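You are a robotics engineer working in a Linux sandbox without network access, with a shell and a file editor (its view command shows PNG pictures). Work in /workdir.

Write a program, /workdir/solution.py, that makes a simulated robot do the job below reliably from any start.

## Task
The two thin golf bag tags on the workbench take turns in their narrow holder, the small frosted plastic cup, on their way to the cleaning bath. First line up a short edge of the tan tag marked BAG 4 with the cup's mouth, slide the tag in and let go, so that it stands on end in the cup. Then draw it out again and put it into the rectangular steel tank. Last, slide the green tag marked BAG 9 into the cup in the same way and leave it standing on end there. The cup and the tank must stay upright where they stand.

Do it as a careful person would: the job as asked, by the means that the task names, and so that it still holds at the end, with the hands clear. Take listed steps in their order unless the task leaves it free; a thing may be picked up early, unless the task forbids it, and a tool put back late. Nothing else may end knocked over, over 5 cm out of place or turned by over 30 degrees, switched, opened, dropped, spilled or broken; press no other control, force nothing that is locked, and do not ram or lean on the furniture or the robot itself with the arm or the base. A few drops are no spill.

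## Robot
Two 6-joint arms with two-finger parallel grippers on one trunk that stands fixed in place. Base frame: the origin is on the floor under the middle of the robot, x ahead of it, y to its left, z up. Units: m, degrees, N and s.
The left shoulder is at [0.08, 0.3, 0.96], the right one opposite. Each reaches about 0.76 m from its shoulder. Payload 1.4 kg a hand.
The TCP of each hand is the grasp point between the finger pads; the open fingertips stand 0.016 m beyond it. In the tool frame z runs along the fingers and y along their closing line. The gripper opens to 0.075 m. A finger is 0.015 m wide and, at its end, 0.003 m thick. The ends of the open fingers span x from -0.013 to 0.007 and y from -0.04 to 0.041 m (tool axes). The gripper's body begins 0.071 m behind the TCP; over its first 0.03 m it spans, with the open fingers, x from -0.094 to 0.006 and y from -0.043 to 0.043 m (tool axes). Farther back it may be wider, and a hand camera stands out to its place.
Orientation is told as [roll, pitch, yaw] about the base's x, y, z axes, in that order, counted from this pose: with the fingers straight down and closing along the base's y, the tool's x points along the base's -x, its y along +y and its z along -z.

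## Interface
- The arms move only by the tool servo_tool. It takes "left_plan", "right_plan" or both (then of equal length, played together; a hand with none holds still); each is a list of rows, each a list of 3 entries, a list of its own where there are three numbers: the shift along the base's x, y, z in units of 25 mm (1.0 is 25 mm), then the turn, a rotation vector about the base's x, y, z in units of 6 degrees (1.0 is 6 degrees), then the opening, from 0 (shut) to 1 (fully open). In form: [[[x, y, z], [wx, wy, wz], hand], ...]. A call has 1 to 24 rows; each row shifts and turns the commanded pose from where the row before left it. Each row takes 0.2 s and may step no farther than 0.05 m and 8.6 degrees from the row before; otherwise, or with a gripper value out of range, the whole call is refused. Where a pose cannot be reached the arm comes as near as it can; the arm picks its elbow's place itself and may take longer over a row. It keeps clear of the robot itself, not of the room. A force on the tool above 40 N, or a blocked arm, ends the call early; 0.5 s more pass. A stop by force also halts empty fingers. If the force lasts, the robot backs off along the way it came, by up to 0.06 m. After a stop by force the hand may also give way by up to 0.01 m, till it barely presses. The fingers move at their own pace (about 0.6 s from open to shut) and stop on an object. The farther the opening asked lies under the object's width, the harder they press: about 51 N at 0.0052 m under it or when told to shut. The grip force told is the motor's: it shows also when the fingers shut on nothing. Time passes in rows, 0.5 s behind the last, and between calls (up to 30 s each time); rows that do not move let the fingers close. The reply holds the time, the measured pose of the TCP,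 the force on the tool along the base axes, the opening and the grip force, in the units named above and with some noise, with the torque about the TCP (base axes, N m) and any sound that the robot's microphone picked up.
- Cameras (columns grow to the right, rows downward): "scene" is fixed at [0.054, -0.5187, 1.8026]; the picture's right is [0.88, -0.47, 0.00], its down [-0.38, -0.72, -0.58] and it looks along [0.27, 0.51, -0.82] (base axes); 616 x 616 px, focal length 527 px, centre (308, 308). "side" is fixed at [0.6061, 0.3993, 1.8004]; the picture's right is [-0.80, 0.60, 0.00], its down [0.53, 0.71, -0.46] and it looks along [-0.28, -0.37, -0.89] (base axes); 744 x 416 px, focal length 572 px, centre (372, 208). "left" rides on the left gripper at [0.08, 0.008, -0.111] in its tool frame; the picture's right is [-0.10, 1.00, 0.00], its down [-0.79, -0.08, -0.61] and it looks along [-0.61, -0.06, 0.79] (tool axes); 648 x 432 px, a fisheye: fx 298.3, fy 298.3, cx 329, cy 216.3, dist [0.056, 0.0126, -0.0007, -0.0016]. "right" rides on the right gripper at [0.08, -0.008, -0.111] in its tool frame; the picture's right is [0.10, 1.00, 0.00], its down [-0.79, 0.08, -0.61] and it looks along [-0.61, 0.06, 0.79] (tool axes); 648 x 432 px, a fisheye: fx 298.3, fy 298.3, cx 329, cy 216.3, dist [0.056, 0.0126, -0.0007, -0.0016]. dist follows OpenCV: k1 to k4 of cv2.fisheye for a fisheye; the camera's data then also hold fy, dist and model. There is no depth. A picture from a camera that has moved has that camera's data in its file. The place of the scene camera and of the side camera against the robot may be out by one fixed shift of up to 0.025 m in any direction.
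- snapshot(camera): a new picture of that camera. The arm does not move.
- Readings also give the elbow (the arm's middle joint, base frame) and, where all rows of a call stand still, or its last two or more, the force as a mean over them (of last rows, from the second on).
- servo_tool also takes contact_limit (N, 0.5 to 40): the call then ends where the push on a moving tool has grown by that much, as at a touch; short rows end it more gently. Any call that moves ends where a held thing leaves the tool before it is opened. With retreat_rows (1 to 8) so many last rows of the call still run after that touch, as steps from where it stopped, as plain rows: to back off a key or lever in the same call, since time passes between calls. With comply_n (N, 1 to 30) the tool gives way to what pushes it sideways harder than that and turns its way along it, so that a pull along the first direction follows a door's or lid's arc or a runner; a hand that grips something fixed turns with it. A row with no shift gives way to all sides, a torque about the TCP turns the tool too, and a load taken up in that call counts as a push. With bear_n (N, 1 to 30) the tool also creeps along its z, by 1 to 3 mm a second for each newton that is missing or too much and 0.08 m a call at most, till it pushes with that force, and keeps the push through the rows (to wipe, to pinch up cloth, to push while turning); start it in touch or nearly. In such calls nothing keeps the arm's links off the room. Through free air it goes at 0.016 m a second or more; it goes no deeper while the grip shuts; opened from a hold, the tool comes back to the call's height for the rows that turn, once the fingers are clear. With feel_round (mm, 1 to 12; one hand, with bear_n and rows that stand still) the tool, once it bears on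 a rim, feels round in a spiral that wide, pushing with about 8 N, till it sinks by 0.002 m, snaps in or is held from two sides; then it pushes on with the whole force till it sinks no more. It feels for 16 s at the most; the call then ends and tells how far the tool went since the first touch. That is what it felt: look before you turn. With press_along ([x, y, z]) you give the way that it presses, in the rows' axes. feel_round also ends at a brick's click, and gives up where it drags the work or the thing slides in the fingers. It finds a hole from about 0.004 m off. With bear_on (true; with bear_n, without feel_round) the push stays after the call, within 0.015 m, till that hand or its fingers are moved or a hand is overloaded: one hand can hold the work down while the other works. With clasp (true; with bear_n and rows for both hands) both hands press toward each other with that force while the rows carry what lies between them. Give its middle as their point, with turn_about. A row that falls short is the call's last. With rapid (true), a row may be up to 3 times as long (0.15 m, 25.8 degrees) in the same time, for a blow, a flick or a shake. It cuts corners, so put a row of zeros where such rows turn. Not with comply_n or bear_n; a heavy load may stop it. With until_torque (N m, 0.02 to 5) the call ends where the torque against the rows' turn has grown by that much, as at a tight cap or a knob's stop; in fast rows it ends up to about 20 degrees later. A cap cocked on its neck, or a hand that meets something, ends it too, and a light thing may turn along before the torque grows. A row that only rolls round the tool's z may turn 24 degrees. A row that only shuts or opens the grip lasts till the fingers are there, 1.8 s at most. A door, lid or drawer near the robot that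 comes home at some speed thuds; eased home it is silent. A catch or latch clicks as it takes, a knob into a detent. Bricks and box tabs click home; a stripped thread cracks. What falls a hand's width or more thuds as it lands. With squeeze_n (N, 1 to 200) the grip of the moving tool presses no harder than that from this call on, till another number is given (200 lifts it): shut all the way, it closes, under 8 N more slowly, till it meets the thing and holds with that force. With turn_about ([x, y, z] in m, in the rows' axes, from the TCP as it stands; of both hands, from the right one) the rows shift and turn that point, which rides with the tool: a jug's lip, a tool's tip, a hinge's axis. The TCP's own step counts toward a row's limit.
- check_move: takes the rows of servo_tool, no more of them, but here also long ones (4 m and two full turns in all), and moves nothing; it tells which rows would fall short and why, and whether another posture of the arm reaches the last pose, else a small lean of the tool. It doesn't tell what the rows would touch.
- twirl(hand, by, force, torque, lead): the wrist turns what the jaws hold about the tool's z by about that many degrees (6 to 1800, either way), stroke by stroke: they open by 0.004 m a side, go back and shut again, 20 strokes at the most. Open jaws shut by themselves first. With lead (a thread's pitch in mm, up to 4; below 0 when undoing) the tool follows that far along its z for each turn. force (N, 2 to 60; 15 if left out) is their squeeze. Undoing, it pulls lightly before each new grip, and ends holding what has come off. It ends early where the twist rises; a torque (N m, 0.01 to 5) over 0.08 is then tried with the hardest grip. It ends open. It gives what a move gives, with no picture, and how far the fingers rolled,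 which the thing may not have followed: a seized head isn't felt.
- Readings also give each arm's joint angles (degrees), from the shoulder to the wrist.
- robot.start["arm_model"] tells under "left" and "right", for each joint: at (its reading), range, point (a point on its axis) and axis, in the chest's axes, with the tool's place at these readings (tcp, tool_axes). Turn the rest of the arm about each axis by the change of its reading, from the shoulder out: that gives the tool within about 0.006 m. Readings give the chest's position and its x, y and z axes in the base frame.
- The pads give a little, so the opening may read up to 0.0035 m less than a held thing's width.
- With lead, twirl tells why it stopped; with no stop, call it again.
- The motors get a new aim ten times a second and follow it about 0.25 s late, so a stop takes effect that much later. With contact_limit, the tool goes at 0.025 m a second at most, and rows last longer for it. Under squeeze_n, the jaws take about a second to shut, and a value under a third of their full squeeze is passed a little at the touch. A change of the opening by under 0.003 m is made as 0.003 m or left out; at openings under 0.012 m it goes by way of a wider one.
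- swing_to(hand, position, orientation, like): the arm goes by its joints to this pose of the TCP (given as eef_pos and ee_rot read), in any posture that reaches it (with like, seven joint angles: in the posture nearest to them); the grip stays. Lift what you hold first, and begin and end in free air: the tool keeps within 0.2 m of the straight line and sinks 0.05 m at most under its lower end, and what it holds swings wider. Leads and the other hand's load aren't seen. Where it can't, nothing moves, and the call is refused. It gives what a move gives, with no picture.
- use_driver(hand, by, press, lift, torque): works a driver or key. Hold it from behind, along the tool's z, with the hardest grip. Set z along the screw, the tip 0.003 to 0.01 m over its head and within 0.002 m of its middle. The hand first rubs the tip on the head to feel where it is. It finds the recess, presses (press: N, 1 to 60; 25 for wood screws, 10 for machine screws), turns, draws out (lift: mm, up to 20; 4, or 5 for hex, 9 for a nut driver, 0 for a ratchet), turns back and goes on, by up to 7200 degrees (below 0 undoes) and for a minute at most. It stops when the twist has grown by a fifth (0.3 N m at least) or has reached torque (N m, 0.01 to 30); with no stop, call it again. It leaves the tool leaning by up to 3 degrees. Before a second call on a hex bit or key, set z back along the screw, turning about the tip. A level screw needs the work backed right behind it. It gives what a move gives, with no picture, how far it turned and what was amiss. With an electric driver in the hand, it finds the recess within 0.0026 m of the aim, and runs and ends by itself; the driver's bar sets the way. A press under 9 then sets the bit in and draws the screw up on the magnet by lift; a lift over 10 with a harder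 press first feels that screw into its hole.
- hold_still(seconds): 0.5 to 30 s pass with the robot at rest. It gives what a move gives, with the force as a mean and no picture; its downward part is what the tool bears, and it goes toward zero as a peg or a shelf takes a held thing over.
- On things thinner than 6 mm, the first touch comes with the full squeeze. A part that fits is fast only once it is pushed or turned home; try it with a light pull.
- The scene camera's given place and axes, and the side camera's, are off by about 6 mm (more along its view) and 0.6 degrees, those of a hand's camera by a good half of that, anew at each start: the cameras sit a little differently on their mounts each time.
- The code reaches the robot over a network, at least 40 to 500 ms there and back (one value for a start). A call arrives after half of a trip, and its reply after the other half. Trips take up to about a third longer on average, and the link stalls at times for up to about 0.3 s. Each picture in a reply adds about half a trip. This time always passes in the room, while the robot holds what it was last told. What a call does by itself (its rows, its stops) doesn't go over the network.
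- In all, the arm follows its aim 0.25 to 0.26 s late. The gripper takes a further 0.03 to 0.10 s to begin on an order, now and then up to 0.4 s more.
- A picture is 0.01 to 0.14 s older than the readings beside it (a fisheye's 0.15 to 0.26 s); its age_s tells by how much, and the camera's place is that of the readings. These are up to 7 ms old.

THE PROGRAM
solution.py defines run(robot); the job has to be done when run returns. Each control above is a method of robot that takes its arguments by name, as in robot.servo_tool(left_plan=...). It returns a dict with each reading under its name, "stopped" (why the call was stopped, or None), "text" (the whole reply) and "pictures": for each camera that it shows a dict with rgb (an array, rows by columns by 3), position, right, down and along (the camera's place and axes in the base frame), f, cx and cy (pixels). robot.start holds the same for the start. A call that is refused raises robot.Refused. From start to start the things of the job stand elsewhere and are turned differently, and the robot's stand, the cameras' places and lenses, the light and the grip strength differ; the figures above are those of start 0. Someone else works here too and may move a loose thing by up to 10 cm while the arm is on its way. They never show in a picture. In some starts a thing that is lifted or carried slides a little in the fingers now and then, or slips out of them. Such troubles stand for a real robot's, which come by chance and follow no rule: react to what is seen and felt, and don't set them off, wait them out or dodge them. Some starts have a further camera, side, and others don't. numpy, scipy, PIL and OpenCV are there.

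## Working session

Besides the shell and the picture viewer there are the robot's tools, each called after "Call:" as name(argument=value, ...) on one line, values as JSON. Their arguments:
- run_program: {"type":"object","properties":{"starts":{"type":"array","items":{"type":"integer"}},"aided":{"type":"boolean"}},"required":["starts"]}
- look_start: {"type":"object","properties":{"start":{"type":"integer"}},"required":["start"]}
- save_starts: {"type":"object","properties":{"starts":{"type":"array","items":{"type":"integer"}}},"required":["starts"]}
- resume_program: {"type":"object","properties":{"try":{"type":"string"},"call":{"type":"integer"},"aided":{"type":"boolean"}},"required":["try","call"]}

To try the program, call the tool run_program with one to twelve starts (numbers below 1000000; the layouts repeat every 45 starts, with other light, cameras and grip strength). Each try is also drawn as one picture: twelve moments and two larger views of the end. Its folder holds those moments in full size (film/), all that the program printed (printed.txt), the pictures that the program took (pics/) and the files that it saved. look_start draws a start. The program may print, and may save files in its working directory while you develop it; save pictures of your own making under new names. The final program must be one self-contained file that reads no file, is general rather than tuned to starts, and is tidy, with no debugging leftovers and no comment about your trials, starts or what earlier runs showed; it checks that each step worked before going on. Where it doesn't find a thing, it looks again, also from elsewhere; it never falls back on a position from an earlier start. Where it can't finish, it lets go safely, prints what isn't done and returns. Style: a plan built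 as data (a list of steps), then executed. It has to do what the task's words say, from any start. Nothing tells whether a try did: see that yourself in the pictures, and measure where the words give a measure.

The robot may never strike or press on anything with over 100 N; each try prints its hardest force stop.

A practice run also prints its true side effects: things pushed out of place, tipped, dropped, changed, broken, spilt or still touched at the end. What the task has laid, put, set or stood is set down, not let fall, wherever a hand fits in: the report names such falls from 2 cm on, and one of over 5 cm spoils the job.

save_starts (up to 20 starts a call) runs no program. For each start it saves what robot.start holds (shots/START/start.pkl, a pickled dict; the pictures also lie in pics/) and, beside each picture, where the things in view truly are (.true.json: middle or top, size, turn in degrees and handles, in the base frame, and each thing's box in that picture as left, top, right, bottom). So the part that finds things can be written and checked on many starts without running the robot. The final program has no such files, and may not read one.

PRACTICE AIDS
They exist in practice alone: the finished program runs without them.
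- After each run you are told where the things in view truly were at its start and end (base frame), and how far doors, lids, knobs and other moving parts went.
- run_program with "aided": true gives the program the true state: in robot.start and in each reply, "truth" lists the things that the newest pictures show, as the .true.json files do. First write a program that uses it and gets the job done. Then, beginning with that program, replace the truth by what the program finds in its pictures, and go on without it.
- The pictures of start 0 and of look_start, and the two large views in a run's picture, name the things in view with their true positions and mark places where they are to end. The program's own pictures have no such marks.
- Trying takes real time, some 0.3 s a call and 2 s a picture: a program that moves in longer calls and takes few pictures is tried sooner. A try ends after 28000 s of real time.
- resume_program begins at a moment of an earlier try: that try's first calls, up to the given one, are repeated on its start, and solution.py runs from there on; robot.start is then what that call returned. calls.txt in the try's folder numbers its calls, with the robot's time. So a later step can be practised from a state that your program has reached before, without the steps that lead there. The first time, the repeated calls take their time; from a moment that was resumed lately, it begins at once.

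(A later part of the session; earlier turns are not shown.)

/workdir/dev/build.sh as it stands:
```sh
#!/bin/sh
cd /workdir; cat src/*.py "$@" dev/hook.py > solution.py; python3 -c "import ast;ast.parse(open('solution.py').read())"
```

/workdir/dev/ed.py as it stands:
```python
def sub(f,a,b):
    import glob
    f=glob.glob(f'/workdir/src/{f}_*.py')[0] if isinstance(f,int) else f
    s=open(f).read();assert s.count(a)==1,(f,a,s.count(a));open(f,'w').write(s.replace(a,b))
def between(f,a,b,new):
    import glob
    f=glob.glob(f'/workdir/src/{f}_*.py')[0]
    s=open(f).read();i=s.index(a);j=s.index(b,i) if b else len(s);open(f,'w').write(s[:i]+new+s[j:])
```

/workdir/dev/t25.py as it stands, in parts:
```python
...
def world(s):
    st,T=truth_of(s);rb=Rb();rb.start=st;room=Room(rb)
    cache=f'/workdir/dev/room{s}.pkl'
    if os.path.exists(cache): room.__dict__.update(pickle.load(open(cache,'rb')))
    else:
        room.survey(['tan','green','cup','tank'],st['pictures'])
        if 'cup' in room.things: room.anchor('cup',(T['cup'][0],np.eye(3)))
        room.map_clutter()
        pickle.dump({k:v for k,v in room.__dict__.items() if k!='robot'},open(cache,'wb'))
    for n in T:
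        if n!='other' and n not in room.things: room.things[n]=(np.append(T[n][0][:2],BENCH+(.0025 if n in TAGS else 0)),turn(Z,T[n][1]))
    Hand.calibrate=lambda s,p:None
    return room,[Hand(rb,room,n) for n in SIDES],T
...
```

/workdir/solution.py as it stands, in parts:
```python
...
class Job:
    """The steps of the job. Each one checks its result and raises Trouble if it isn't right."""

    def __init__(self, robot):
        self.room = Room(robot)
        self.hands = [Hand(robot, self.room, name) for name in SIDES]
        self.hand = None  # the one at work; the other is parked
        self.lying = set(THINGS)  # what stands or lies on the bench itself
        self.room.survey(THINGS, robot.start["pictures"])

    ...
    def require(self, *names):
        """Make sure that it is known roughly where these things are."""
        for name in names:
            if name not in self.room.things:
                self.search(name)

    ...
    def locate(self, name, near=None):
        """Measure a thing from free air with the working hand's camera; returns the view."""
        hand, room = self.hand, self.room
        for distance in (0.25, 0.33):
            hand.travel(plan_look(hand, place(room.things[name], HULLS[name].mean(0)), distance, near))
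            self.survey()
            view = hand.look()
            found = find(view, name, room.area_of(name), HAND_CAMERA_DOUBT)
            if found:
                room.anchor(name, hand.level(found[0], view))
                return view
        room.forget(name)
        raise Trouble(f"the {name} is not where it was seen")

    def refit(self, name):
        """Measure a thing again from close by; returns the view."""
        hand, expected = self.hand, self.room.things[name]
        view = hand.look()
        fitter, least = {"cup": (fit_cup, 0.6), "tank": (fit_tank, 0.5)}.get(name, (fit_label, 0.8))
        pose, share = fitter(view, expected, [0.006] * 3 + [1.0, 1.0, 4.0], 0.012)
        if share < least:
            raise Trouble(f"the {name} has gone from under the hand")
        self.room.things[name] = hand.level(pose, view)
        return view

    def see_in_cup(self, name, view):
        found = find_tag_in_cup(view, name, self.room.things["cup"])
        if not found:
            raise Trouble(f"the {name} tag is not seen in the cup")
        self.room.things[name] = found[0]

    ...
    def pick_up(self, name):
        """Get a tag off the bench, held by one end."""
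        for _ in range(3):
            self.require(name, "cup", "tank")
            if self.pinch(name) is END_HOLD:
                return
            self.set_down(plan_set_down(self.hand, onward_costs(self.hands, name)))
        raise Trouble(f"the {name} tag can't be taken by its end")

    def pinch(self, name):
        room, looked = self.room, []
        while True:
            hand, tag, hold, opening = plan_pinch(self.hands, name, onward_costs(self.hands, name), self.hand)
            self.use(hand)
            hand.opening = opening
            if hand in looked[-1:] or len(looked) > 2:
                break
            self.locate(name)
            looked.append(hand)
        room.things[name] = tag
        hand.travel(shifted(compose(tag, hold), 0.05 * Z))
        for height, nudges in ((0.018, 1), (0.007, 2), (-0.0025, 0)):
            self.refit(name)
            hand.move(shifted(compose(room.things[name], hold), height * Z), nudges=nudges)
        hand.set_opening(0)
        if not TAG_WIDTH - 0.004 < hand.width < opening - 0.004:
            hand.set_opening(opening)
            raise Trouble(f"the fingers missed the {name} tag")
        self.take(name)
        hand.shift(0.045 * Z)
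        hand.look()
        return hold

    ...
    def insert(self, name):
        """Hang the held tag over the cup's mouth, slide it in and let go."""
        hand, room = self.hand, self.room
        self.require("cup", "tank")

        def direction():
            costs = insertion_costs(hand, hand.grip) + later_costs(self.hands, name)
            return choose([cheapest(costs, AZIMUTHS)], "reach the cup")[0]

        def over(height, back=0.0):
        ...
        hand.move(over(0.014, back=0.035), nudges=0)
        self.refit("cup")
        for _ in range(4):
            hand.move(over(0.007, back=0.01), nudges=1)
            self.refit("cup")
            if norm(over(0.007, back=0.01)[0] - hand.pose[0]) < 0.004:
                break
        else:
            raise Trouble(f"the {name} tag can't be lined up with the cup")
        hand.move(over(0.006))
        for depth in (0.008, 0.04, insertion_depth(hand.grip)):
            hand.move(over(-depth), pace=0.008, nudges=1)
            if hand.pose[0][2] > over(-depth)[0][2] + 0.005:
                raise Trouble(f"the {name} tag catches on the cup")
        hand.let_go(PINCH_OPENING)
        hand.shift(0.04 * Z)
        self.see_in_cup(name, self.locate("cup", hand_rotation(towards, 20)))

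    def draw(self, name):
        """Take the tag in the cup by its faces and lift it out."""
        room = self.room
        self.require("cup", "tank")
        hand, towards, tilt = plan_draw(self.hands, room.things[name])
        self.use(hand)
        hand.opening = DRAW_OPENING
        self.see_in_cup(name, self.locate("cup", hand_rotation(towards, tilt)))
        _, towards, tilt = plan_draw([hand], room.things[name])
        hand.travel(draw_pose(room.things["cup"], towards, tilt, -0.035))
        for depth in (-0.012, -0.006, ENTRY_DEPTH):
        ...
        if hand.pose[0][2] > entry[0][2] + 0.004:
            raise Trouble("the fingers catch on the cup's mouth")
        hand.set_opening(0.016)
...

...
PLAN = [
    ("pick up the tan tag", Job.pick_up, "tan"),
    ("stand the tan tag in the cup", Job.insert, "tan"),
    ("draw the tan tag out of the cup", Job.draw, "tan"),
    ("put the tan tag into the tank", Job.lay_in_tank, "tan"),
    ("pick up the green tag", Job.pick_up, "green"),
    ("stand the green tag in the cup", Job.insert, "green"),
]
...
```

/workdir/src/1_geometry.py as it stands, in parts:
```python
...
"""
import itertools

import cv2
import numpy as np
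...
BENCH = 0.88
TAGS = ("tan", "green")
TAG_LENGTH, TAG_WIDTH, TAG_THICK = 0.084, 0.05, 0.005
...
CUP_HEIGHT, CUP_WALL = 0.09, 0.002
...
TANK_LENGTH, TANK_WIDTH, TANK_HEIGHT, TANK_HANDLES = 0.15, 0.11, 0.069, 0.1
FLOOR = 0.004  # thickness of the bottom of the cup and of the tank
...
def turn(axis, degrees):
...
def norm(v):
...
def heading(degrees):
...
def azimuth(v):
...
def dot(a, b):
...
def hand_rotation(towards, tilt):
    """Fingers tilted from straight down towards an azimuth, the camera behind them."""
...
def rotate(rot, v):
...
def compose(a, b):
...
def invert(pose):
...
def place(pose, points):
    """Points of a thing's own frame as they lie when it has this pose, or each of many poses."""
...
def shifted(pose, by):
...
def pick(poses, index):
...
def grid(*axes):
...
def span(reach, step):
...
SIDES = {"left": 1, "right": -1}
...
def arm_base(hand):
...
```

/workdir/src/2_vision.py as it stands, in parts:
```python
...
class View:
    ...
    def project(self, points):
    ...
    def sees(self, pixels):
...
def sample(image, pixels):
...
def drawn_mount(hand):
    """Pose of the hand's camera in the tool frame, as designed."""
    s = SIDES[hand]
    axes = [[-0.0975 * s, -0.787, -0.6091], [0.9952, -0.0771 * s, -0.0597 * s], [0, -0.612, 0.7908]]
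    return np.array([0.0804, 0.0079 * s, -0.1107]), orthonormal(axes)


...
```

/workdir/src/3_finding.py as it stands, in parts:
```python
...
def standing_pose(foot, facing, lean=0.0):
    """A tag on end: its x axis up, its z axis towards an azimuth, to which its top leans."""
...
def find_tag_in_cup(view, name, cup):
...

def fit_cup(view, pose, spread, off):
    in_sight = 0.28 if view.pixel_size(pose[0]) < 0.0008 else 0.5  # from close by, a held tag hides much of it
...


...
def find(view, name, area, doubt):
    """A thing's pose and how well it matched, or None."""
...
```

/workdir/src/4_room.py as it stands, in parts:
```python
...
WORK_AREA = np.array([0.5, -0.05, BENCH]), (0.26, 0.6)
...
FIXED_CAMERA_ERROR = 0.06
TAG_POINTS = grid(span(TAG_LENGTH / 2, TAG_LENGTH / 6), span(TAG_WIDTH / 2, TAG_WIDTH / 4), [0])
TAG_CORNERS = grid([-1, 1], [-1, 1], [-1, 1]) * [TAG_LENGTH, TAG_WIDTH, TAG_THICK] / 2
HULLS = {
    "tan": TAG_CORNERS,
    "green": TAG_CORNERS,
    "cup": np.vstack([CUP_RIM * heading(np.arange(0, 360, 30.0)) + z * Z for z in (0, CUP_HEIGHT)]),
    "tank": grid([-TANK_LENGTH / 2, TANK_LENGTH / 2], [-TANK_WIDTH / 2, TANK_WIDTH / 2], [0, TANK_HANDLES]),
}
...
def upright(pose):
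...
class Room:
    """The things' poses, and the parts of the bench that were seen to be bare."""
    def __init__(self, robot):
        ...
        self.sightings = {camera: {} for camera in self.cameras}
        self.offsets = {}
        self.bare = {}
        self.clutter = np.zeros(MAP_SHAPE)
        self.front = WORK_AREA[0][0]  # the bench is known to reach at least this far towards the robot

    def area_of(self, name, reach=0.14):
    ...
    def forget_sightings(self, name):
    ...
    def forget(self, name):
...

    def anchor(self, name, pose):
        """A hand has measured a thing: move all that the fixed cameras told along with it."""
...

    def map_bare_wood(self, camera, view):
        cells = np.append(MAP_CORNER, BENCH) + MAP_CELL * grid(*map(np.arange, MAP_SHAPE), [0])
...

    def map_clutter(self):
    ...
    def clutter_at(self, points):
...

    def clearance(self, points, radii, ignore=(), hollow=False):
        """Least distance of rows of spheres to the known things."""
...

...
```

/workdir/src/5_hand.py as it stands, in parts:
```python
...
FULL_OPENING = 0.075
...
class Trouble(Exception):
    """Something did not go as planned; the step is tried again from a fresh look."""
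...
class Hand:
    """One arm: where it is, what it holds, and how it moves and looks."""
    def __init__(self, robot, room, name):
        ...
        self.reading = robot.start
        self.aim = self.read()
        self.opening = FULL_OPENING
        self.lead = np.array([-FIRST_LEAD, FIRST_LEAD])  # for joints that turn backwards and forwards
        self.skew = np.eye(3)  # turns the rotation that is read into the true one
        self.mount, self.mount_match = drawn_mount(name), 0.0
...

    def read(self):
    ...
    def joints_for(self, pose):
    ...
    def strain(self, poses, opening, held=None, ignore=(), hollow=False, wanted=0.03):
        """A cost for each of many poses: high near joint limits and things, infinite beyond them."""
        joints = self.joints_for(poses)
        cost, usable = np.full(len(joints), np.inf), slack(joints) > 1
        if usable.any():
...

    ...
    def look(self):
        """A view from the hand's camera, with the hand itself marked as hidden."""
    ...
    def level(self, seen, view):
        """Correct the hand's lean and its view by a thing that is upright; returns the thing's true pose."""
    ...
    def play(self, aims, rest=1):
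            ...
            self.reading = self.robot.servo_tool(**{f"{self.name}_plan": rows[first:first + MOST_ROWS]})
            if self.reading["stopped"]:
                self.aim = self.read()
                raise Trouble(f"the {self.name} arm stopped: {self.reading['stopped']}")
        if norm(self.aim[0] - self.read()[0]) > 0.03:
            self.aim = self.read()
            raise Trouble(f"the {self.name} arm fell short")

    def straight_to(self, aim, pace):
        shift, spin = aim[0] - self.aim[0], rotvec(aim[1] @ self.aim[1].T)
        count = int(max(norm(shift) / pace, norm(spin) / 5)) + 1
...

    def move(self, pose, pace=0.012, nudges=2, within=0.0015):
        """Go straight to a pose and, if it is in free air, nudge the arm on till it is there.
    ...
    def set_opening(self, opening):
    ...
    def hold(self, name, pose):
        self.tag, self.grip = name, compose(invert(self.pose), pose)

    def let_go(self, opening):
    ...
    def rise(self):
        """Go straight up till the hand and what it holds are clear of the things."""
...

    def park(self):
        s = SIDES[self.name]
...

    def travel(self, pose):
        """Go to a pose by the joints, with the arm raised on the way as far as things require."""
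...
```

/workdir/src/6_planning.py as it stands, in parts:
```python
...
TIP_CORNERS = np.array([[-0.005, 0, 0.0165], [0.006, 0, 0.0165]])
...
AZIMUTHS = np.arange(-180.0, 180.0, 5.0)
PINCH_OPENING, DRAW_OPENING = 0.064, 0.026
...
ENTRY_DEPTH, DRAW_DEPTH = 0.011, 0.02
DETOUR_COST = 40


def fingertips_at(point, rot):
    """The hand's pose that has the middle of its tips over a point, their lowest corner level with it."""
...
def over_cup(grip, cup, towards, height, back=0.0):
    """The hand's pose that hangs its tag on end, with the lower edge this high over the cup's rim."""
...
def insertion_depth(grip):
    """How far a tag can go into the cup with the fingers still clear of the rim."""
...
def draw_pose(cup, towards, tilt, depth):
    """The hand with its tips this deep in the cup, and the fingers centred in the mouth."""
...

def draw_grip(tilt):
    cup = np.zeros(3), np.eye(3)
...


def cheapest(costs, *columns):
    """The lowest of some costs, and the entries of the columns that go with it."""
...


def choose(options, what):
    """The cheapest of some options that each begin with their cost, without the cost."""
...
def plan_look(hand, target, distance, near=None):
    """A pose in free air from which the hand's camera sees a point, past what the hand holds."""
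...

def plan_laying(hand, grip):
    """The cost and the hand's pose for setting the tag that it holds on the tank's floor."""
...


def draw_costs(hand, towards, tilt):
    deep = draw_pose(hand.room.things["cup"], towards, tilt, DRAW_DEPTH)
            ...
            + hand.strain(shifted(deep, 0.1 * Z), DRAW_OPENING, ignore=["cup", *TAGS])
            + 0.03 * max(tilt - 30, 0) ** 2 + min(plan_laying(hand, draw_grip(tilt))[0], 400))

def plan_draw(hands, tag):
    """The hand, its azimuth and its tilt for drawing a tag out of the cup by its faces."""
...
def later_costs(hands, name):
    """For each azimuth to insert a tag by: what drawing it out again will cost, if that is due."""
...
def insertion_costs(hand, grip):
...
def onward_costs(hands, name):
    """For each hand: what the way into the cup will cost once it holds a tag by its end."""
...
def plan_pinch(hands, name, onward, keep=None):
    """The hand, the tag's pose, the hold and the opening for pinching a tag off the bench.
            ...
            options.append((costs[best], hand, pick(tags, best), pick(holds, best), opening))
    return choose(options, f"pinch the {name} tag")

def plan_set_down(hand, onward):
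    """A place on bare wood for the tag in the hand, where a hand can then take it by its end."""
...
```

View /workdir/dev/v.png

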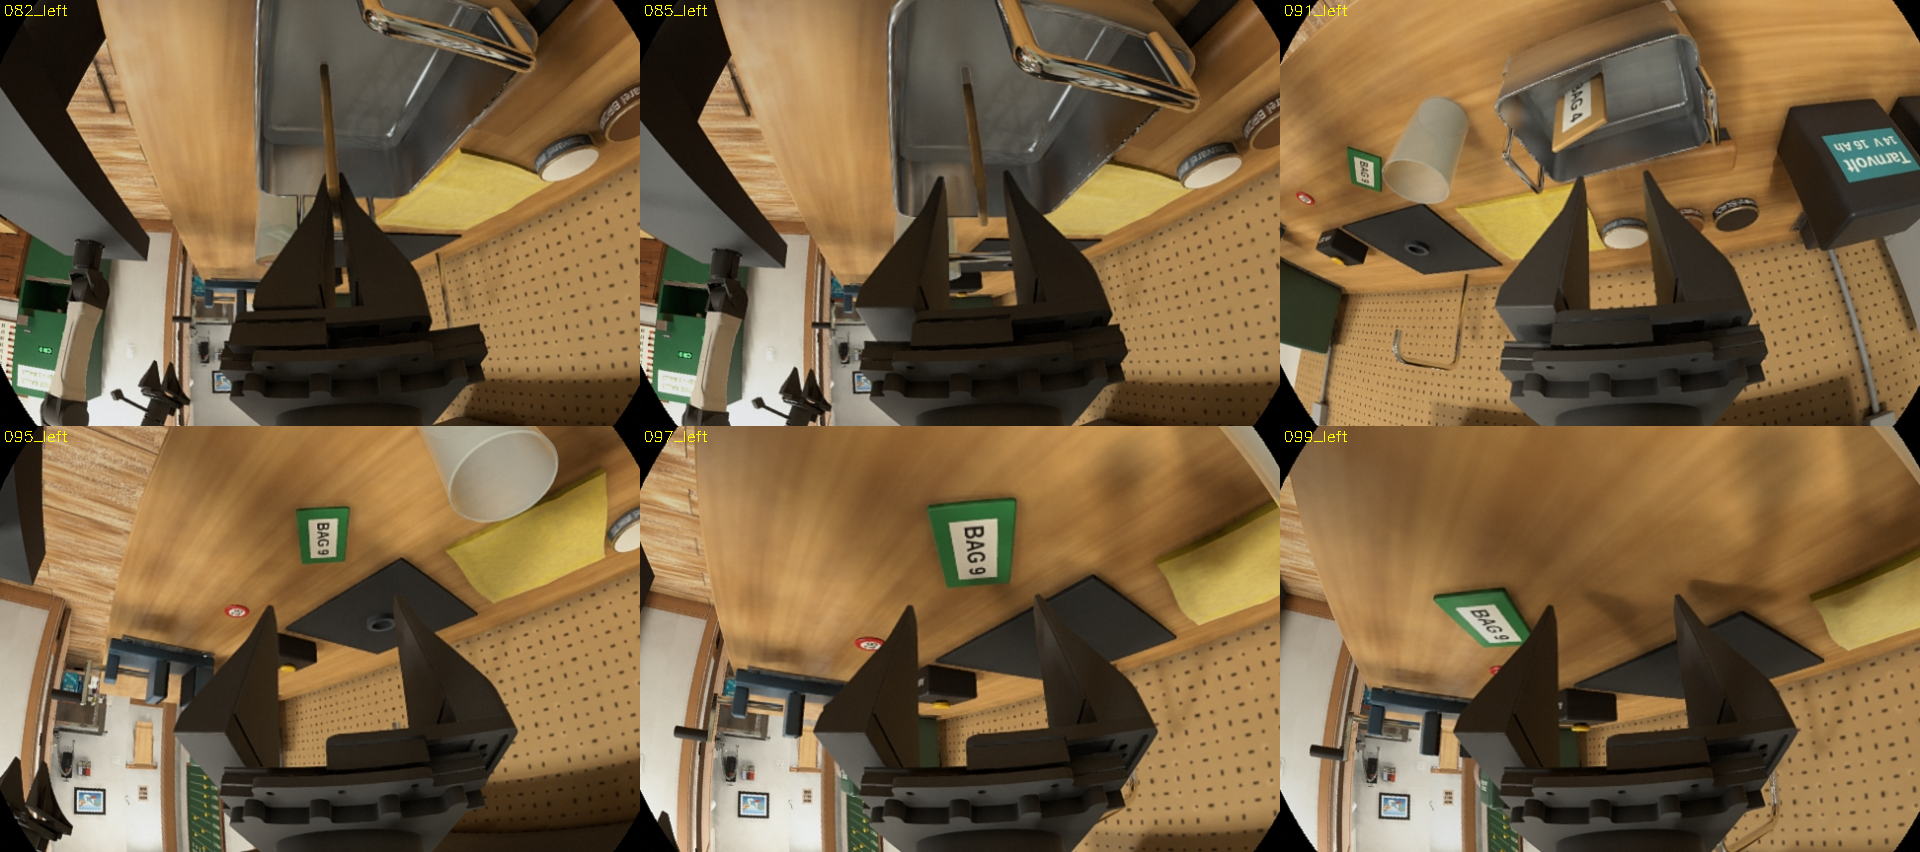

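View /workdir/runs/009_start1/film.png

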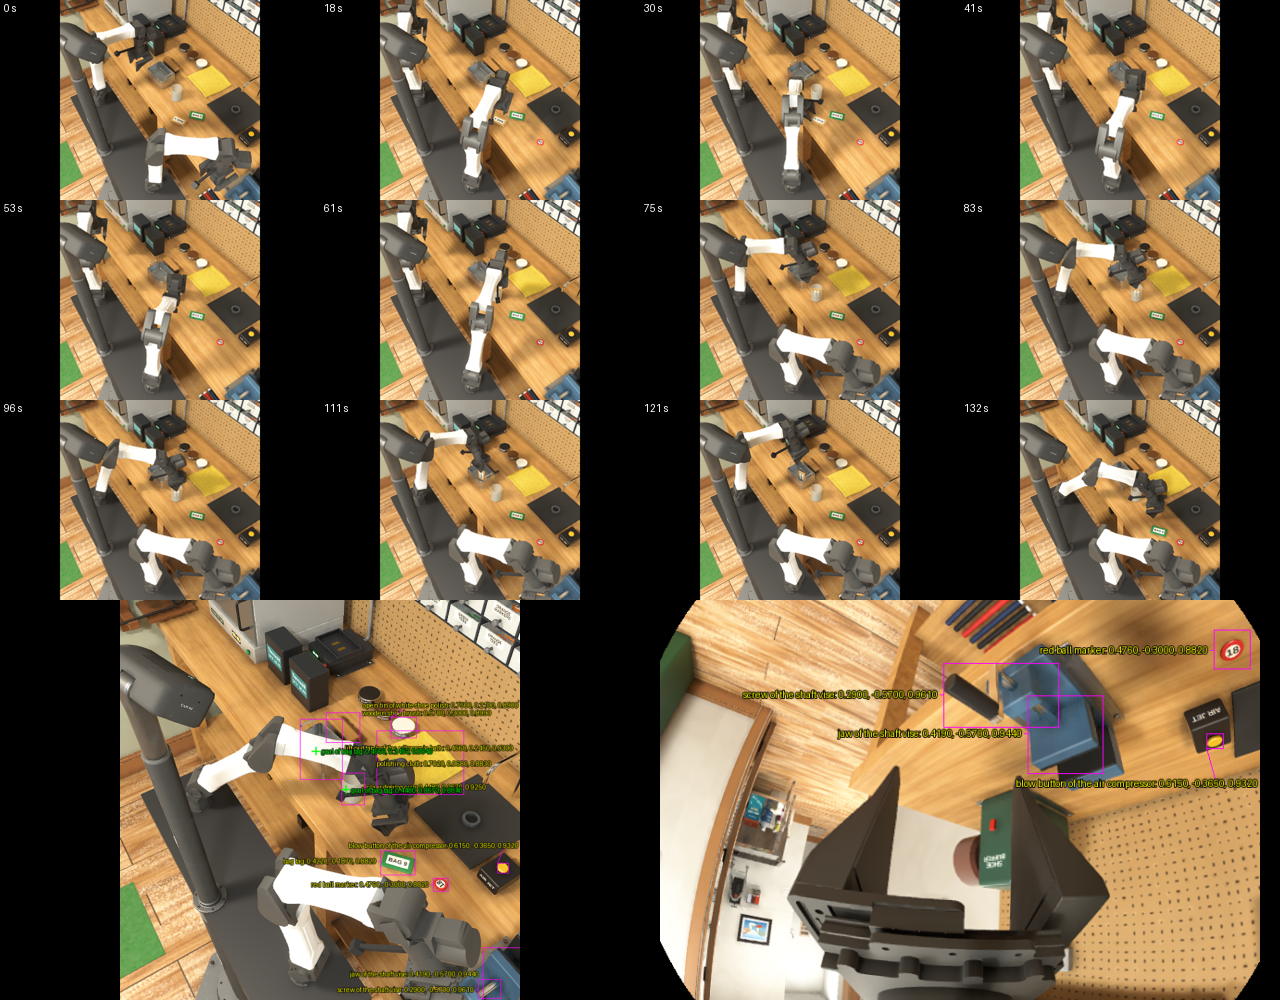

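```bash
cd /workdir; cat dev/t25.py; cat > /tmp/e1.py <<'EOF'
import sys; sys.path.insert(0,'/workdir/dev')
from ed import *
# ---- room
between(4,'    def anchor(self, name, pose):','    def map_bare_wood','''    def anchor(self, name, pose, fresh):
        """A hand has measured a thing: move all that the fixed cameras told along with it.

        Unless they have just seen it too, a large shift means that the thing itself was moved.
        """
        shift = (pose[0] - self.things[name][0]) * [1, 1, 0]
        if norm(shift) < (FIXED_CAMERA_ERROR if fresh or not self.anchored else 0.02):
            self.things = {other: shifted(old, shift) for other, old in self.things.items()}
            self.offsets = {camera: offset + shift for camera, offset in self.offsets.items()}
            self.front += shift[0]
            self.anchored = True
            self.map_clutter()
        else:
            self.forget_sightings(name)
        self.things[name] = pose

''')
sub(4,'''        self.offsets = {}
''','''        self.offsets = {}
        self.anchored = False
''')
# ---- hand
sub(5,'''    def park(self):''','''    def withdraw(self):
        """After trouble: give up a lost grip, get clear and make sure of the commanded pose."""
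        if self.tag and self.width < self.held_width - 0.002:
            self.tag = self.grip = None
        if self.tag is None and self.opening == 0:
            self.set_opening(min(self.width + 0.012, FULL_OPENING))
        self.rise()
        if self.adrift:
            now = {key: self.reading[f"{self.name}_{key}"] for key in ("eef_pos", "ee_rot", "joint angles")}
            self.aim = self.read()
            self.reading = self.robot.swing_to(hand=self.name, position=now["eef_pos"], orientation=now["ee_rot"],
                                               like=now["joint angles"])
            self.adrift = False

    def park(self):''')
between(5,'''            if self.reading["stopped"]:''','''    def straight_to''','''            if self.reading["stopped"]:
                break
        if self.reading["stopped"] or norm(self.aim[0] - self.read()[0]) > 0.03:
            self.aim, self.adrift = self.read(), True
            raise Trouble(f"the {self.name} arm stopped: {self.reading['stopped'] or 'it fell short'}")
        if self.tag and self.width < self.held_width - 0.002:
            raise Trouble(f"the {self.tag} tag has slipped")

''')
sub(5,'''        self.tag, self.grip = name, compose(invert(self.pose), pose)
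''','''        self.tag, self.grip, self.held_width = name, compose(invert(self.pose), pose), self.width
''')
sub(5,'''        self.aim = self.read()
        self.opening = FULL_OPENING
''','''        self.aim = self.read()
        self.adrift = False  # after a stop, the commanded pose is only known roughly
        self.opening = FULL_OPENING
''')
sub(5,'''in the tool frame
        self.calibrate''','''in the tool frame
        self.held_width = 0.0
        self.calibrate''')
# ---- planning
between(6,'def plan_laying(','def draw_costs','''def tipping_poses(grip, foot, towards, tilt, fall):
    """The hand's poses for standing its tag on a floor and then easing it over, between loose fingers."""
    rot = hand_rotation(towards, tilt)
    lowest = (place(grip, TAG_CORNERS) @ np.swapaxes(rot, 1, 2))[..., 2].min(1)
    poses = [(foot - rotate(rot, grip[0]) * [1, 1, 0] - lowest[:, None] * Z, rot)]
    for lean, depth, opening in TIPPING:
        top = foot + TAG_LENGTH * (np.sin(np.radians(lean)) * fall + np.cos(np.radians(lean)) * Z)
        poses.append(fingertips_at(top + (TAG_THICK - opening) / 2 * fall - depth * Z, rot))
    return poses


def plan_tipping(hand, middles):
    """The hand's poses for laying a tag, held by its faces, flat with its middle at one of these points."""
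    up = hand.grip[1][:, 0]
    radial = azimuth(middles.mean(0) - arm_base(hand.name))
    tilts = np.degrees(np.arctan2(-up[0], -up[2])) + span(10, 10)
    index, towards, tilt, side = grid(range(len(middles)), radial + span(90, 10), tilts, [-90, 90]).T
    tags = middles[index.astype(int)], turn(Z, towards + side)
    fits = hand.room.clearance(place(tags, TAG_POINTS), 0, [hand.tag], hollow=True) > 0.005
    fall = tags[1][fits, :, 0]
    poses = tipping_poses(hand.grip, tags[0][fits] - TAG_LENGTH / 2 * fall, towards[fits], tilt[fits], fall)
    worst = np.maximum(*(hand.strain(shifted(poses[0], lift * Z), 0.014, hand.grip, hollow=True, wanted=0.02)
                         for lift in (0, 0.1)))
    options = [(np.inf,)]
    for count, (lean, _, opening) in enumerate(TIPPING if fits.any() else [], 1):
        worst = np.maximum(worst, hand.strain(poses[count], opening, hollow=True, wanted=0.02))
        costs = worst + 100 * np.cos(np.radians(lean)) + 0.5 * abs(tilt[fits] - tilts[1])
        options.append((costs.min(), [pick(pose, costs.argmin()) for pose in poses[:count + 1]]))
    return choose(options, f"lay the {hand.tag} tag flat")[0]


def tank_cost(hand, tilt):
    """Roughly what it will cost this hand to reach into the tank with this tilt."""
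    middle = place(hand.room.things["tank"], 0.05 * Z)
    rot = hand_rotation(azimuth(middle - arm_base(hand.name)) + span(60, 15), tilt)
    return min(hand.strain(fingertips_at(middle, rot), 0.04, hollow=True, wanted=0.02).min(), 1000)


''')
sub(6,'min(plan_laying(hand, draw_grip(tilt))[0], 400))','tank_cost(hand, tilt))')
between(6,'def draw_grip(','def cheapest','')
sub(6,'''DETOUR_COST = 40
''','''DETOUR_COST = 40
TIPPING = [  # the tag's lean, how far the fingertips reach below its top, and the opening
    (14, 0.017, 0.014), (28, 0.015, 0.028), (42, 0.013, 0.042), (56, 0.011, 0.042), (68, 0.009, 0.042)]
''')
sub(5,'''        joints = self.joints_for(poses)
        cost, usable''','''        joints = self.joints_for(poses)
        cost, usable''')
sub(3,'''def fit_cup(view''','''def tag_share_of_tank(view, tank):
    """How much of the tank's floor that is in sight has the tan tag's colour, in tag areas."""
    floor = grid(span(TANK_LENGTH / 2 - 0.006, 0.002), span(TANK_WIDTH / 2 - 0.006, 0.002), [FLOOR + TAG_THICK])
    eye = place(invert(tank), view.pose[0])
    mouth = floor + (eye - floor) * (TANK_HEIGHT - floor[:, 2:]) / (eye[2] - floor[:, 2:])
    pixels = view.project(place(tank, floor))
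    pixels = pixels[view.sees(pixels) & (abs(mouth[:, :2]) < np.array([TANK_LENGTH, TANK_WIDTH]) / 2 - 0.005).all(1)]
    red, green, blue = (sample(image, pixels) for image in (view.red, view.green, view.blue))
    return np.sum((red > 70) & (red > 1.1 * green) & (red > 1.7 * blue)) * 0.002**2 / (TAG_LENGTH * TAG_WIDTH)


def fit_cup(view''')
EOF
python3 /tmp/e1.py
cat > src/7_job.py <<'EOF'

# ---------------------------------------------------------------- the job

HAND_CAMERA_DOUBT = 0.015, 4.0
TANK_PLACES = grid(span(0.02, 0.01), span(0.01, 0.01), [FLOOR])
MOST_FALL = 0.019
MOST_SETBACKS = 12


class Job:
    """The steps of the job. Each one checks its result and raises Trouble if it isn't right."""

    def __init__(self, robot):
        self.room = Room(robot)
        self.hands = [Hand(robot, self.room, name) for name in SIDES]
        self.hand = None  # the one at work; the other is parked
        self.where = dict.fromkeys((*TAGS, "cup", "tank"), "bench")
        self.room.survey(self.where, robot.start["pictures"])

    @property
    def holder(self):
        return next((hand for hand in self.hands if hand.tag), None)

    def use(self, hand):
        for other in self.hands:
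            if other is not hand:
                other.park()
        self.hand = hand
        return hand

    # finding

    def survey(self):
        return self.room.survey([name for name, where in self.where.items() if where == "bench"])

    def require(self, *names):
        """Make sure that it is known roughly where these things are."""
        for name in names:
            if name not in self.room.things and not self.search(name):
                raise Trouble(f"{called(name)} is nowhere to be seen")

    def search(self, name):
        """Look for a thing on the bench with the arms out of the way, then with the hands' cameras."""
        room, last = self.room, (self.hand.pose[0] if self.hand else WORK_AREA[0])
        self.use(None)
        if name in self.survey():
            return True
        spots = grid(room.front + np.array([0.03, 0.16]), span(0.36, 0.18), [BENCH])
        for spot in sorted(spots, key=lambda spot: norm(spot - last)):
            hand = self.use(self.hands[0] if spot[1] > 0 else self.hands[1])
            hand.travel(plan_look(hand, spot, 0.3))
            view = hand.look()
            found = find(view, name, (spot, (0.16, 0.2)), HAND_CAMERA_DOUBT)
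            if found:
                room.things[name] = hand.level(found[0], view)
                return True
        return False

    def locate(self, name, near=None):
        """Measure a thing from free air with the working hand's camera; returns the view."""
        hand, room = self.hand, self.room
        for distance in (0.25, 0.33):
            hand.travel(plan_look(hand, place(room.things[name], HULLS[name].mean(0)), distance, near))
            fresh = name in self.survey()
            view = hand.look()
            found = find(view, name, room.area_of(name), HAND_CAMERA_DOUBT)
            if found:
                room.anchor(name, hand.level(found[0], view), fresh)
                return view
        room.forget(name)
        raise Trouble(f"{called(name)} is not where it was seen")

    def refit(self, name):
        """Measure a thing again from close by; returns the view."""
        hand, expected = self.hand, self.room.things[name]
        view = hand.look()
        fitter, least = (fit_cup, 0.6) if name == "cup" else (fit_label, 0.8)
        pose, share = fitter(view, expected, [0.006] * 3 + [1.0, 1.0, 4.0], 0.012)
        if share < least:
            raise Trouble(f"{called(name)} has gone from under the hand")
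        self.room.things[name] = hand.level(pose, view)
        return view

    def seen_in_cup(self, name, view):
        found = find_tag_in_cup(view, name, self.room.things["cup"])
        if found:
            self.room.things[name] = found[0]
        return bool(found)

    def is_in(self, name, vessel, near=None):
        """Look into the cup or the tank for a tag, from two sides if need be."""
        self.require(vessel)
        hand = self.use(self.hand or self.hands[0 if self.room.things[vessel][0][1] > 0 else 1])
        radial = azimuth(self.room.things[vessel][0] - arm_base(hand.name))
        for rot in (hand_rotation(radial - 30, 0) if near is None else near, hand_rotation(radial + 40, 0)):
            view = self.locate(vessel, rot)
            if vessel == "cup" and self.seen_in_cup(name, view):
                return True
            if vessel == "tank" and tag_share_of_tank(view, self.room.things[vessel]) > 0.2:
                return True
        return False

    def take_stock(self, name):
        """After trouble: get the hands clear and find out where a tag is."""
        for hand in self.hands:
            hand.withdraw()
        if self.holder:
            return self.where[name]
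        was, self.where[name] = self.where[name], "bench"
        self.room.forget(name)
        if name in self.survey():
            return "bench"
        for vessel in {"bench": [], "edges": ["cup"], "cup": ["cup"]}.get(was, ["tank", "cup"]):
            self.where[name] = was
            if self.is_in(name, vessel):
                self.where[name] = vessel
                return vessel
            self.where[name] = "bench"
        return "bench"

    # the steps

    def pick_up(self, name):
        """Get a tag off the bench, held so that it can go deep into the cup."""
        for _ in range(4):
            self.require("cup", "tank")
            if self.holder:
                hand = self.use(self.holder)
                hand.look()
                onward = onward_costs(self.hands, name)
                cost = np.min(insertion_costs(hand, hand.grip) + later_costs(self.hands, name))
                if (CUP_HEIGHT - FLOOR - insertion_depth(hand.grip) < MOST_FALL
                        and cost < min(onward.values()) + 4 * DETOUR_COST):
                    return
                self.set_down(plan_set_down(hand, onward))
            self.require(name)
            self.pinch(name)
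        raise Trouble(f"the {name} tag can't be taken by its end")

    def pinch(self, name):
        room, looked = self.room, []
        while True:
            hand, tag, hold, opening = plan_pinch(self.hands, name, onward_costs(self.hands, name), self.hand)
            self.use(hand).opening = opening
            if hand in looked[-1:] or len(looked) > 2:
                break
            self.locate(name)
            looked.append(hand)
        room.things[name] = tag
        hand.travel(shifted(compose(tag, hold), 0.05 * Z))
        for height, nudges in ((0.018, 1), (0.007, 2), (-0.0025, 0)):
            self.refit(name)
            hand.move(shifted(compose(room.things[name], hold), height * Z), nudges=nudges)
        hand.set_opening(0)
        if not TAG_WIDTH - 0.004 < hand.width < opening - 0.004:
            raise Trouble(f"the fingers missed the {name} tag")
        self.take(name, "edges")
        hand.shift(0.045 * Z)

    def take(self, name, by):
        self.hand.hold(name, self.room.things[name])
        self.room.forget(name)
        self.where[name] = by

    def set_down(self, tag):
        hand, name = self.hand, self.hand.tag

        def lowered(height):
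            pose = compose(tag, invert(hand.grip))
            return shifted(pose, (height + max(BENCH - place(pose, TIP_CORNERS)[:, 2].min(), 0)) * Z)

        hand.travel(lowered(0.04))
        hand.look()
        hand.move(lowered(0.008), nudges=0)
        hand.move(lowered(-0.003), nudges=0)
        self.room.things[name] = upright(compose(hand.pose, hand.grip))
        self.where[name] = "bench"
        hand.let_go(min(hand.width + 0.014, FULL_OPENING))
        hand.shift(0.05 * Z)

    def insert(self, name):
        """Hang the held tag over the cup's mouth, slide it in and let go."""
        self.require("cup", "tank")
        hand, room = self.use(self.holder), self.room

        def direction():
            costs = insertion_costs(hand, hand.grip) + later_costs(self.hands, name)
            return choose([cheapest(costs, AZIMUTHS)], "reach the cup")[0]

        def over(height, back=0.0):
            return over_cup(hand.grip, room.things["cup"], towards, height, back)

        self.locate("cup", hand_rotation(direction(), 60))
        towards = direction()
        hand.travel(over(0.025, back=0.04))
        hand.move(over(0.014, back=0.035), nudges=0)
        self.refit("cup")
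        for _ in range(4):
            hand.move(over(0.007, back=0.01), nudges=1)
            self.refit("cup")
            if norm(over(0.007, back=0.01)[0] - hand.pose[0]) < 0.004:
                break
        else:
            raise Trouble(f"the {name} tag can't be lined up with the cup")
        hand.move(over(0.006))
        for depth in (0.008, 0.04, insertion_depth(hand.grip)):
            hand.move(over(-depth), pace=0.008, nudges=1)
            if hand.pose[0][2] > over(-depth)[0][2] + 0.005:
                raise Trouble(f"the {name} tag catches on the cup")
        self.where[name] = "cup"
        hand.let_go(PINCH_OPENING)
        hand.shift(0.04 * Z)
        if not self.is_in(name, "cup", hand_rotation(towards, 20)):
            raise Trouble(f"the {name} tag is not seen in the cup")

    def draw(self, name):
        """Take the tag in the cup by its faces and lift it out."""
        room = self.room
        self.require("cup", "tank")
        hand, towards, tilt = plan_draw(self.hands, room.things[name])
        self.use(hand).opening = DRAW_OPENING
        if not self.is_in(name, "cup", hand_rotation(towards, tilt)):
            raise Trouble(f"the {name} tag is not seen in the cup")
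        _, towards, tilt = plan_draw([hand], room.things[name])
        hand.travel(draw_pose(room.things["cup"], towards, tilt, -0.035))
        for depth in (-0.012, -0.006, ENTRY_DEPTH):
            if not self.seen_in_cup(name, self.refit("cup")):
                raise Trouble(f"the {name} tag is not seen in the cup")
            cup, tag = room.things["cup"], room.things[name]
            across = heading(towards + 90)
            lean = dot(place(tag, TAG_LENGTH / 2 * X) - cup[0], across) * across
            entry = shifted(draw_pose(cup, towards, tilt, depth), 0.6 * lean)
            hand.move(entry, pace=0.008, nudges=1 if depth > 0 else 2)
        if hand.pose[0][2] > entry[0][2] + 0.004:
            raise Trouble("the fingers catch on the cup's mouth")
        hand.set_opening(0.016)
        hand.move(draw_pose(cup, towards, tilt, DRAW_DEPTH), pace=0.005, nudges=1)
        hand.set_opening(0)
        if abs(hand.width - 0.004) > 0.0018:
            raise Trouble(f"the fingers missed the {name} tag")
        room.things[name] = standing_pose(cup[0] + FLOOR * Z, towards + 90)
        self.take(name, "faces")
        for height in (0.05, 0.11):
            hand.move(shifted(draw_pose(cup, towards, tilt, DRAW_DEPTH), height * Z), nudges=0)

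    def lay_flat(self, middles):
        """Stand the tag that hangs from the hand on a floor, and ease it over."""
        hand = self.hand
        first, *rest = plan_tipping(hand, middles)
        hand.travel(shifted(first, 0.12 * Z))
        for height, nudges in ((0.08, 1), (0.012, 1), (-0.002, 0)):
            hand.move(shifted(first, height * Z), nudges=nudges)
        hand.let_go(TIPPING[0][2])
        for pose, (_, _, opening) in zip(rest, TIPPING):
            hand.opening = opening
            hand.move(pose, pace=0.005, nudges=0)
            hand.look()
        hand.move(shifted(pose, 0.1 * Z), nudges=0)

    def put_in_tank(self, name):
        self.require("tank")
        self.use(self.holder)
        self.locate("tank")
        self.lay_flat(place(self.room.things["tank"], TANK_PLACES))
        self.where[name] = "tank"
        if not self.is_in(name, "tank"):
            raise Trouble(f"the {name} tag is not seen in the tank")

    def finish(self):
        """Put down what is still held, and take both hands out of the way."""
        for hand in self.hands:
            hand.withdraw()
        if self.holder:
            hand = self.use(self.holder)
            if self.where[hand.tag] == "edges":
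                self.set_down(plan_set_down(hand, {hand: 0}))
            else:
                self.lay_flat(self.room.bare_places())
        self.use(None)


def called(name):
    return f"the {name} tag" if name in TAGS else f"the {name}"


Step = namedtuple("Step", "title action tag starts_from")

PLAN = [
    Step("pick up the tan tag", Job.pick_up, "tan", ("bench", "edges")),
    Step("stand the tan tag in the cup", Job.insert, "tan", ("edges",)),
    Step("draw the tan tag out of the cup", Job.draw, "tan", ("cup",)),
    Step("put the tan tag into the tank", Job.put_in_tank, "tan", ("faces",)),
    Step("pick up the green tag", Job.pick_up, "green", ("bench", "edges")),
    Step("stand the green tag in the cup", Job.insert, "green", ("edges",)),
]


def step_for(tag, where):
    """The number of the first step that takes a tag on from where it is."""
    own = [number for number, step in enumerate(PLAN) if step.tag == tag]
    return next((number for number in own if where in PLAN[number].starts_from), own[-1] + 1)


def run(robot):
    job = Job(robot)
    number, setbacks, unsure = 0, 0, False
    while number < len(PLAN) and setbacks <= MOST_SETBACKS:
        step = PLAN[number]
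        try:
            if unsure:
                number, unsure = step_for(step.tag, job.take_stock(step.tag)), False
            else:
                print(step.title)
                step.action(job, step.tag)
                number += 1
        except (Trouble, robot.Refused) as trouble:
            print(f"  trouble: {trouble}")
            setbacks, unsure = setbacks + 1, True
    for _ in range(3):
        try:
            job.finish()
            break
        except (Trouble, robot.Refused) as trouble:
            print(f"  trouble: {trouble}")
    print("Not done: " + "; ".join(step.title for step in PLAN[number:]) if number < len(PLAN) else "Done.")
EOF
cat > /tmp/e2.py <<'EOF'
import sys; sys.path.insert(0,'/workdir/dev')
from ed import *
sub(1,'import itertools\n','import itertools\nfrom collections import namedtuple\n')
sub(4,'''    def clearance(self''','''    def bare_places(self):
        """Points on the bench with bare wood all round them."""
        places = grid(self.front + np.arange(0.04, 0.2, 0.04), span(0.4, 0.04), [BENCH])
        clutter = self.clutter_at(places[:, None] + 0.05 * heading(np.arange(0, 360, 45))).max(1)
        return places[clutter <= np.percentile(clutter, 30)]

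    def clearance(self''')
EOF
python3 /tmp/e2.py; sh dev/build.sh
```

```text
exec(open('dev/pre.py').read())
class Rb: pass
def world(s):
    st,T=truth_of(s);rb=Rb();rb.start=st;room=Room(rb)
    cache=f'/workdir/dev/room{s}.pkl'
    if os.path.exists(cache): room.__dict__.update(pickle.load(open(cache,'rb')))
    else:
        room.survey(['tan','green','cup','tank'],st['pictures'])
        if 'cup' in room.things: room.anchor('cup',(T['cup'][0],np.eye(3)))
        room.map_clutter()
        pickle.dump({k:v for k,v in room.__dict__.items() if k!='robot'},open(cache,'wb'))
    for n in T:
        if n!='other' and n not in room.things: room.things[n]=(np.append(T[n][0][:2],BENCH+(.0025 if n in TAGS else 0)),turn(Z,T[n][1]))
    Hand.calibrate=lambda s,p:None
    return room,[Hand(rb,room,n) for n in SIDES],T
if __name__=='__main__':
  for s in range(int(sys.argv[1]),int(sys.argv[2])):
    room,hands,T=world(s);t=time.time();o=f'{s:2d}'
    re=redraw_costs(hands)
    for h in hands:
        c=insertion_costs(h,pinch_grip(END_LEAN),AZIMUTHS)
        o+=f' | {h.name[0]} ins {c.min():4.0f} +draw {(c+re).min():4.0f}'
        for n in TAGS:
            cs=[pinch_costs(h,both_ends(room.things[n]),tl,n).min() for tl in PINCH_TILTS]
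            o+=f' {n[0]} {cs[0]:4.0f}/{min(cs[1:]):4.0f}'
    print(o,f'{time.time()-t:.1f}s',flush=True)
```

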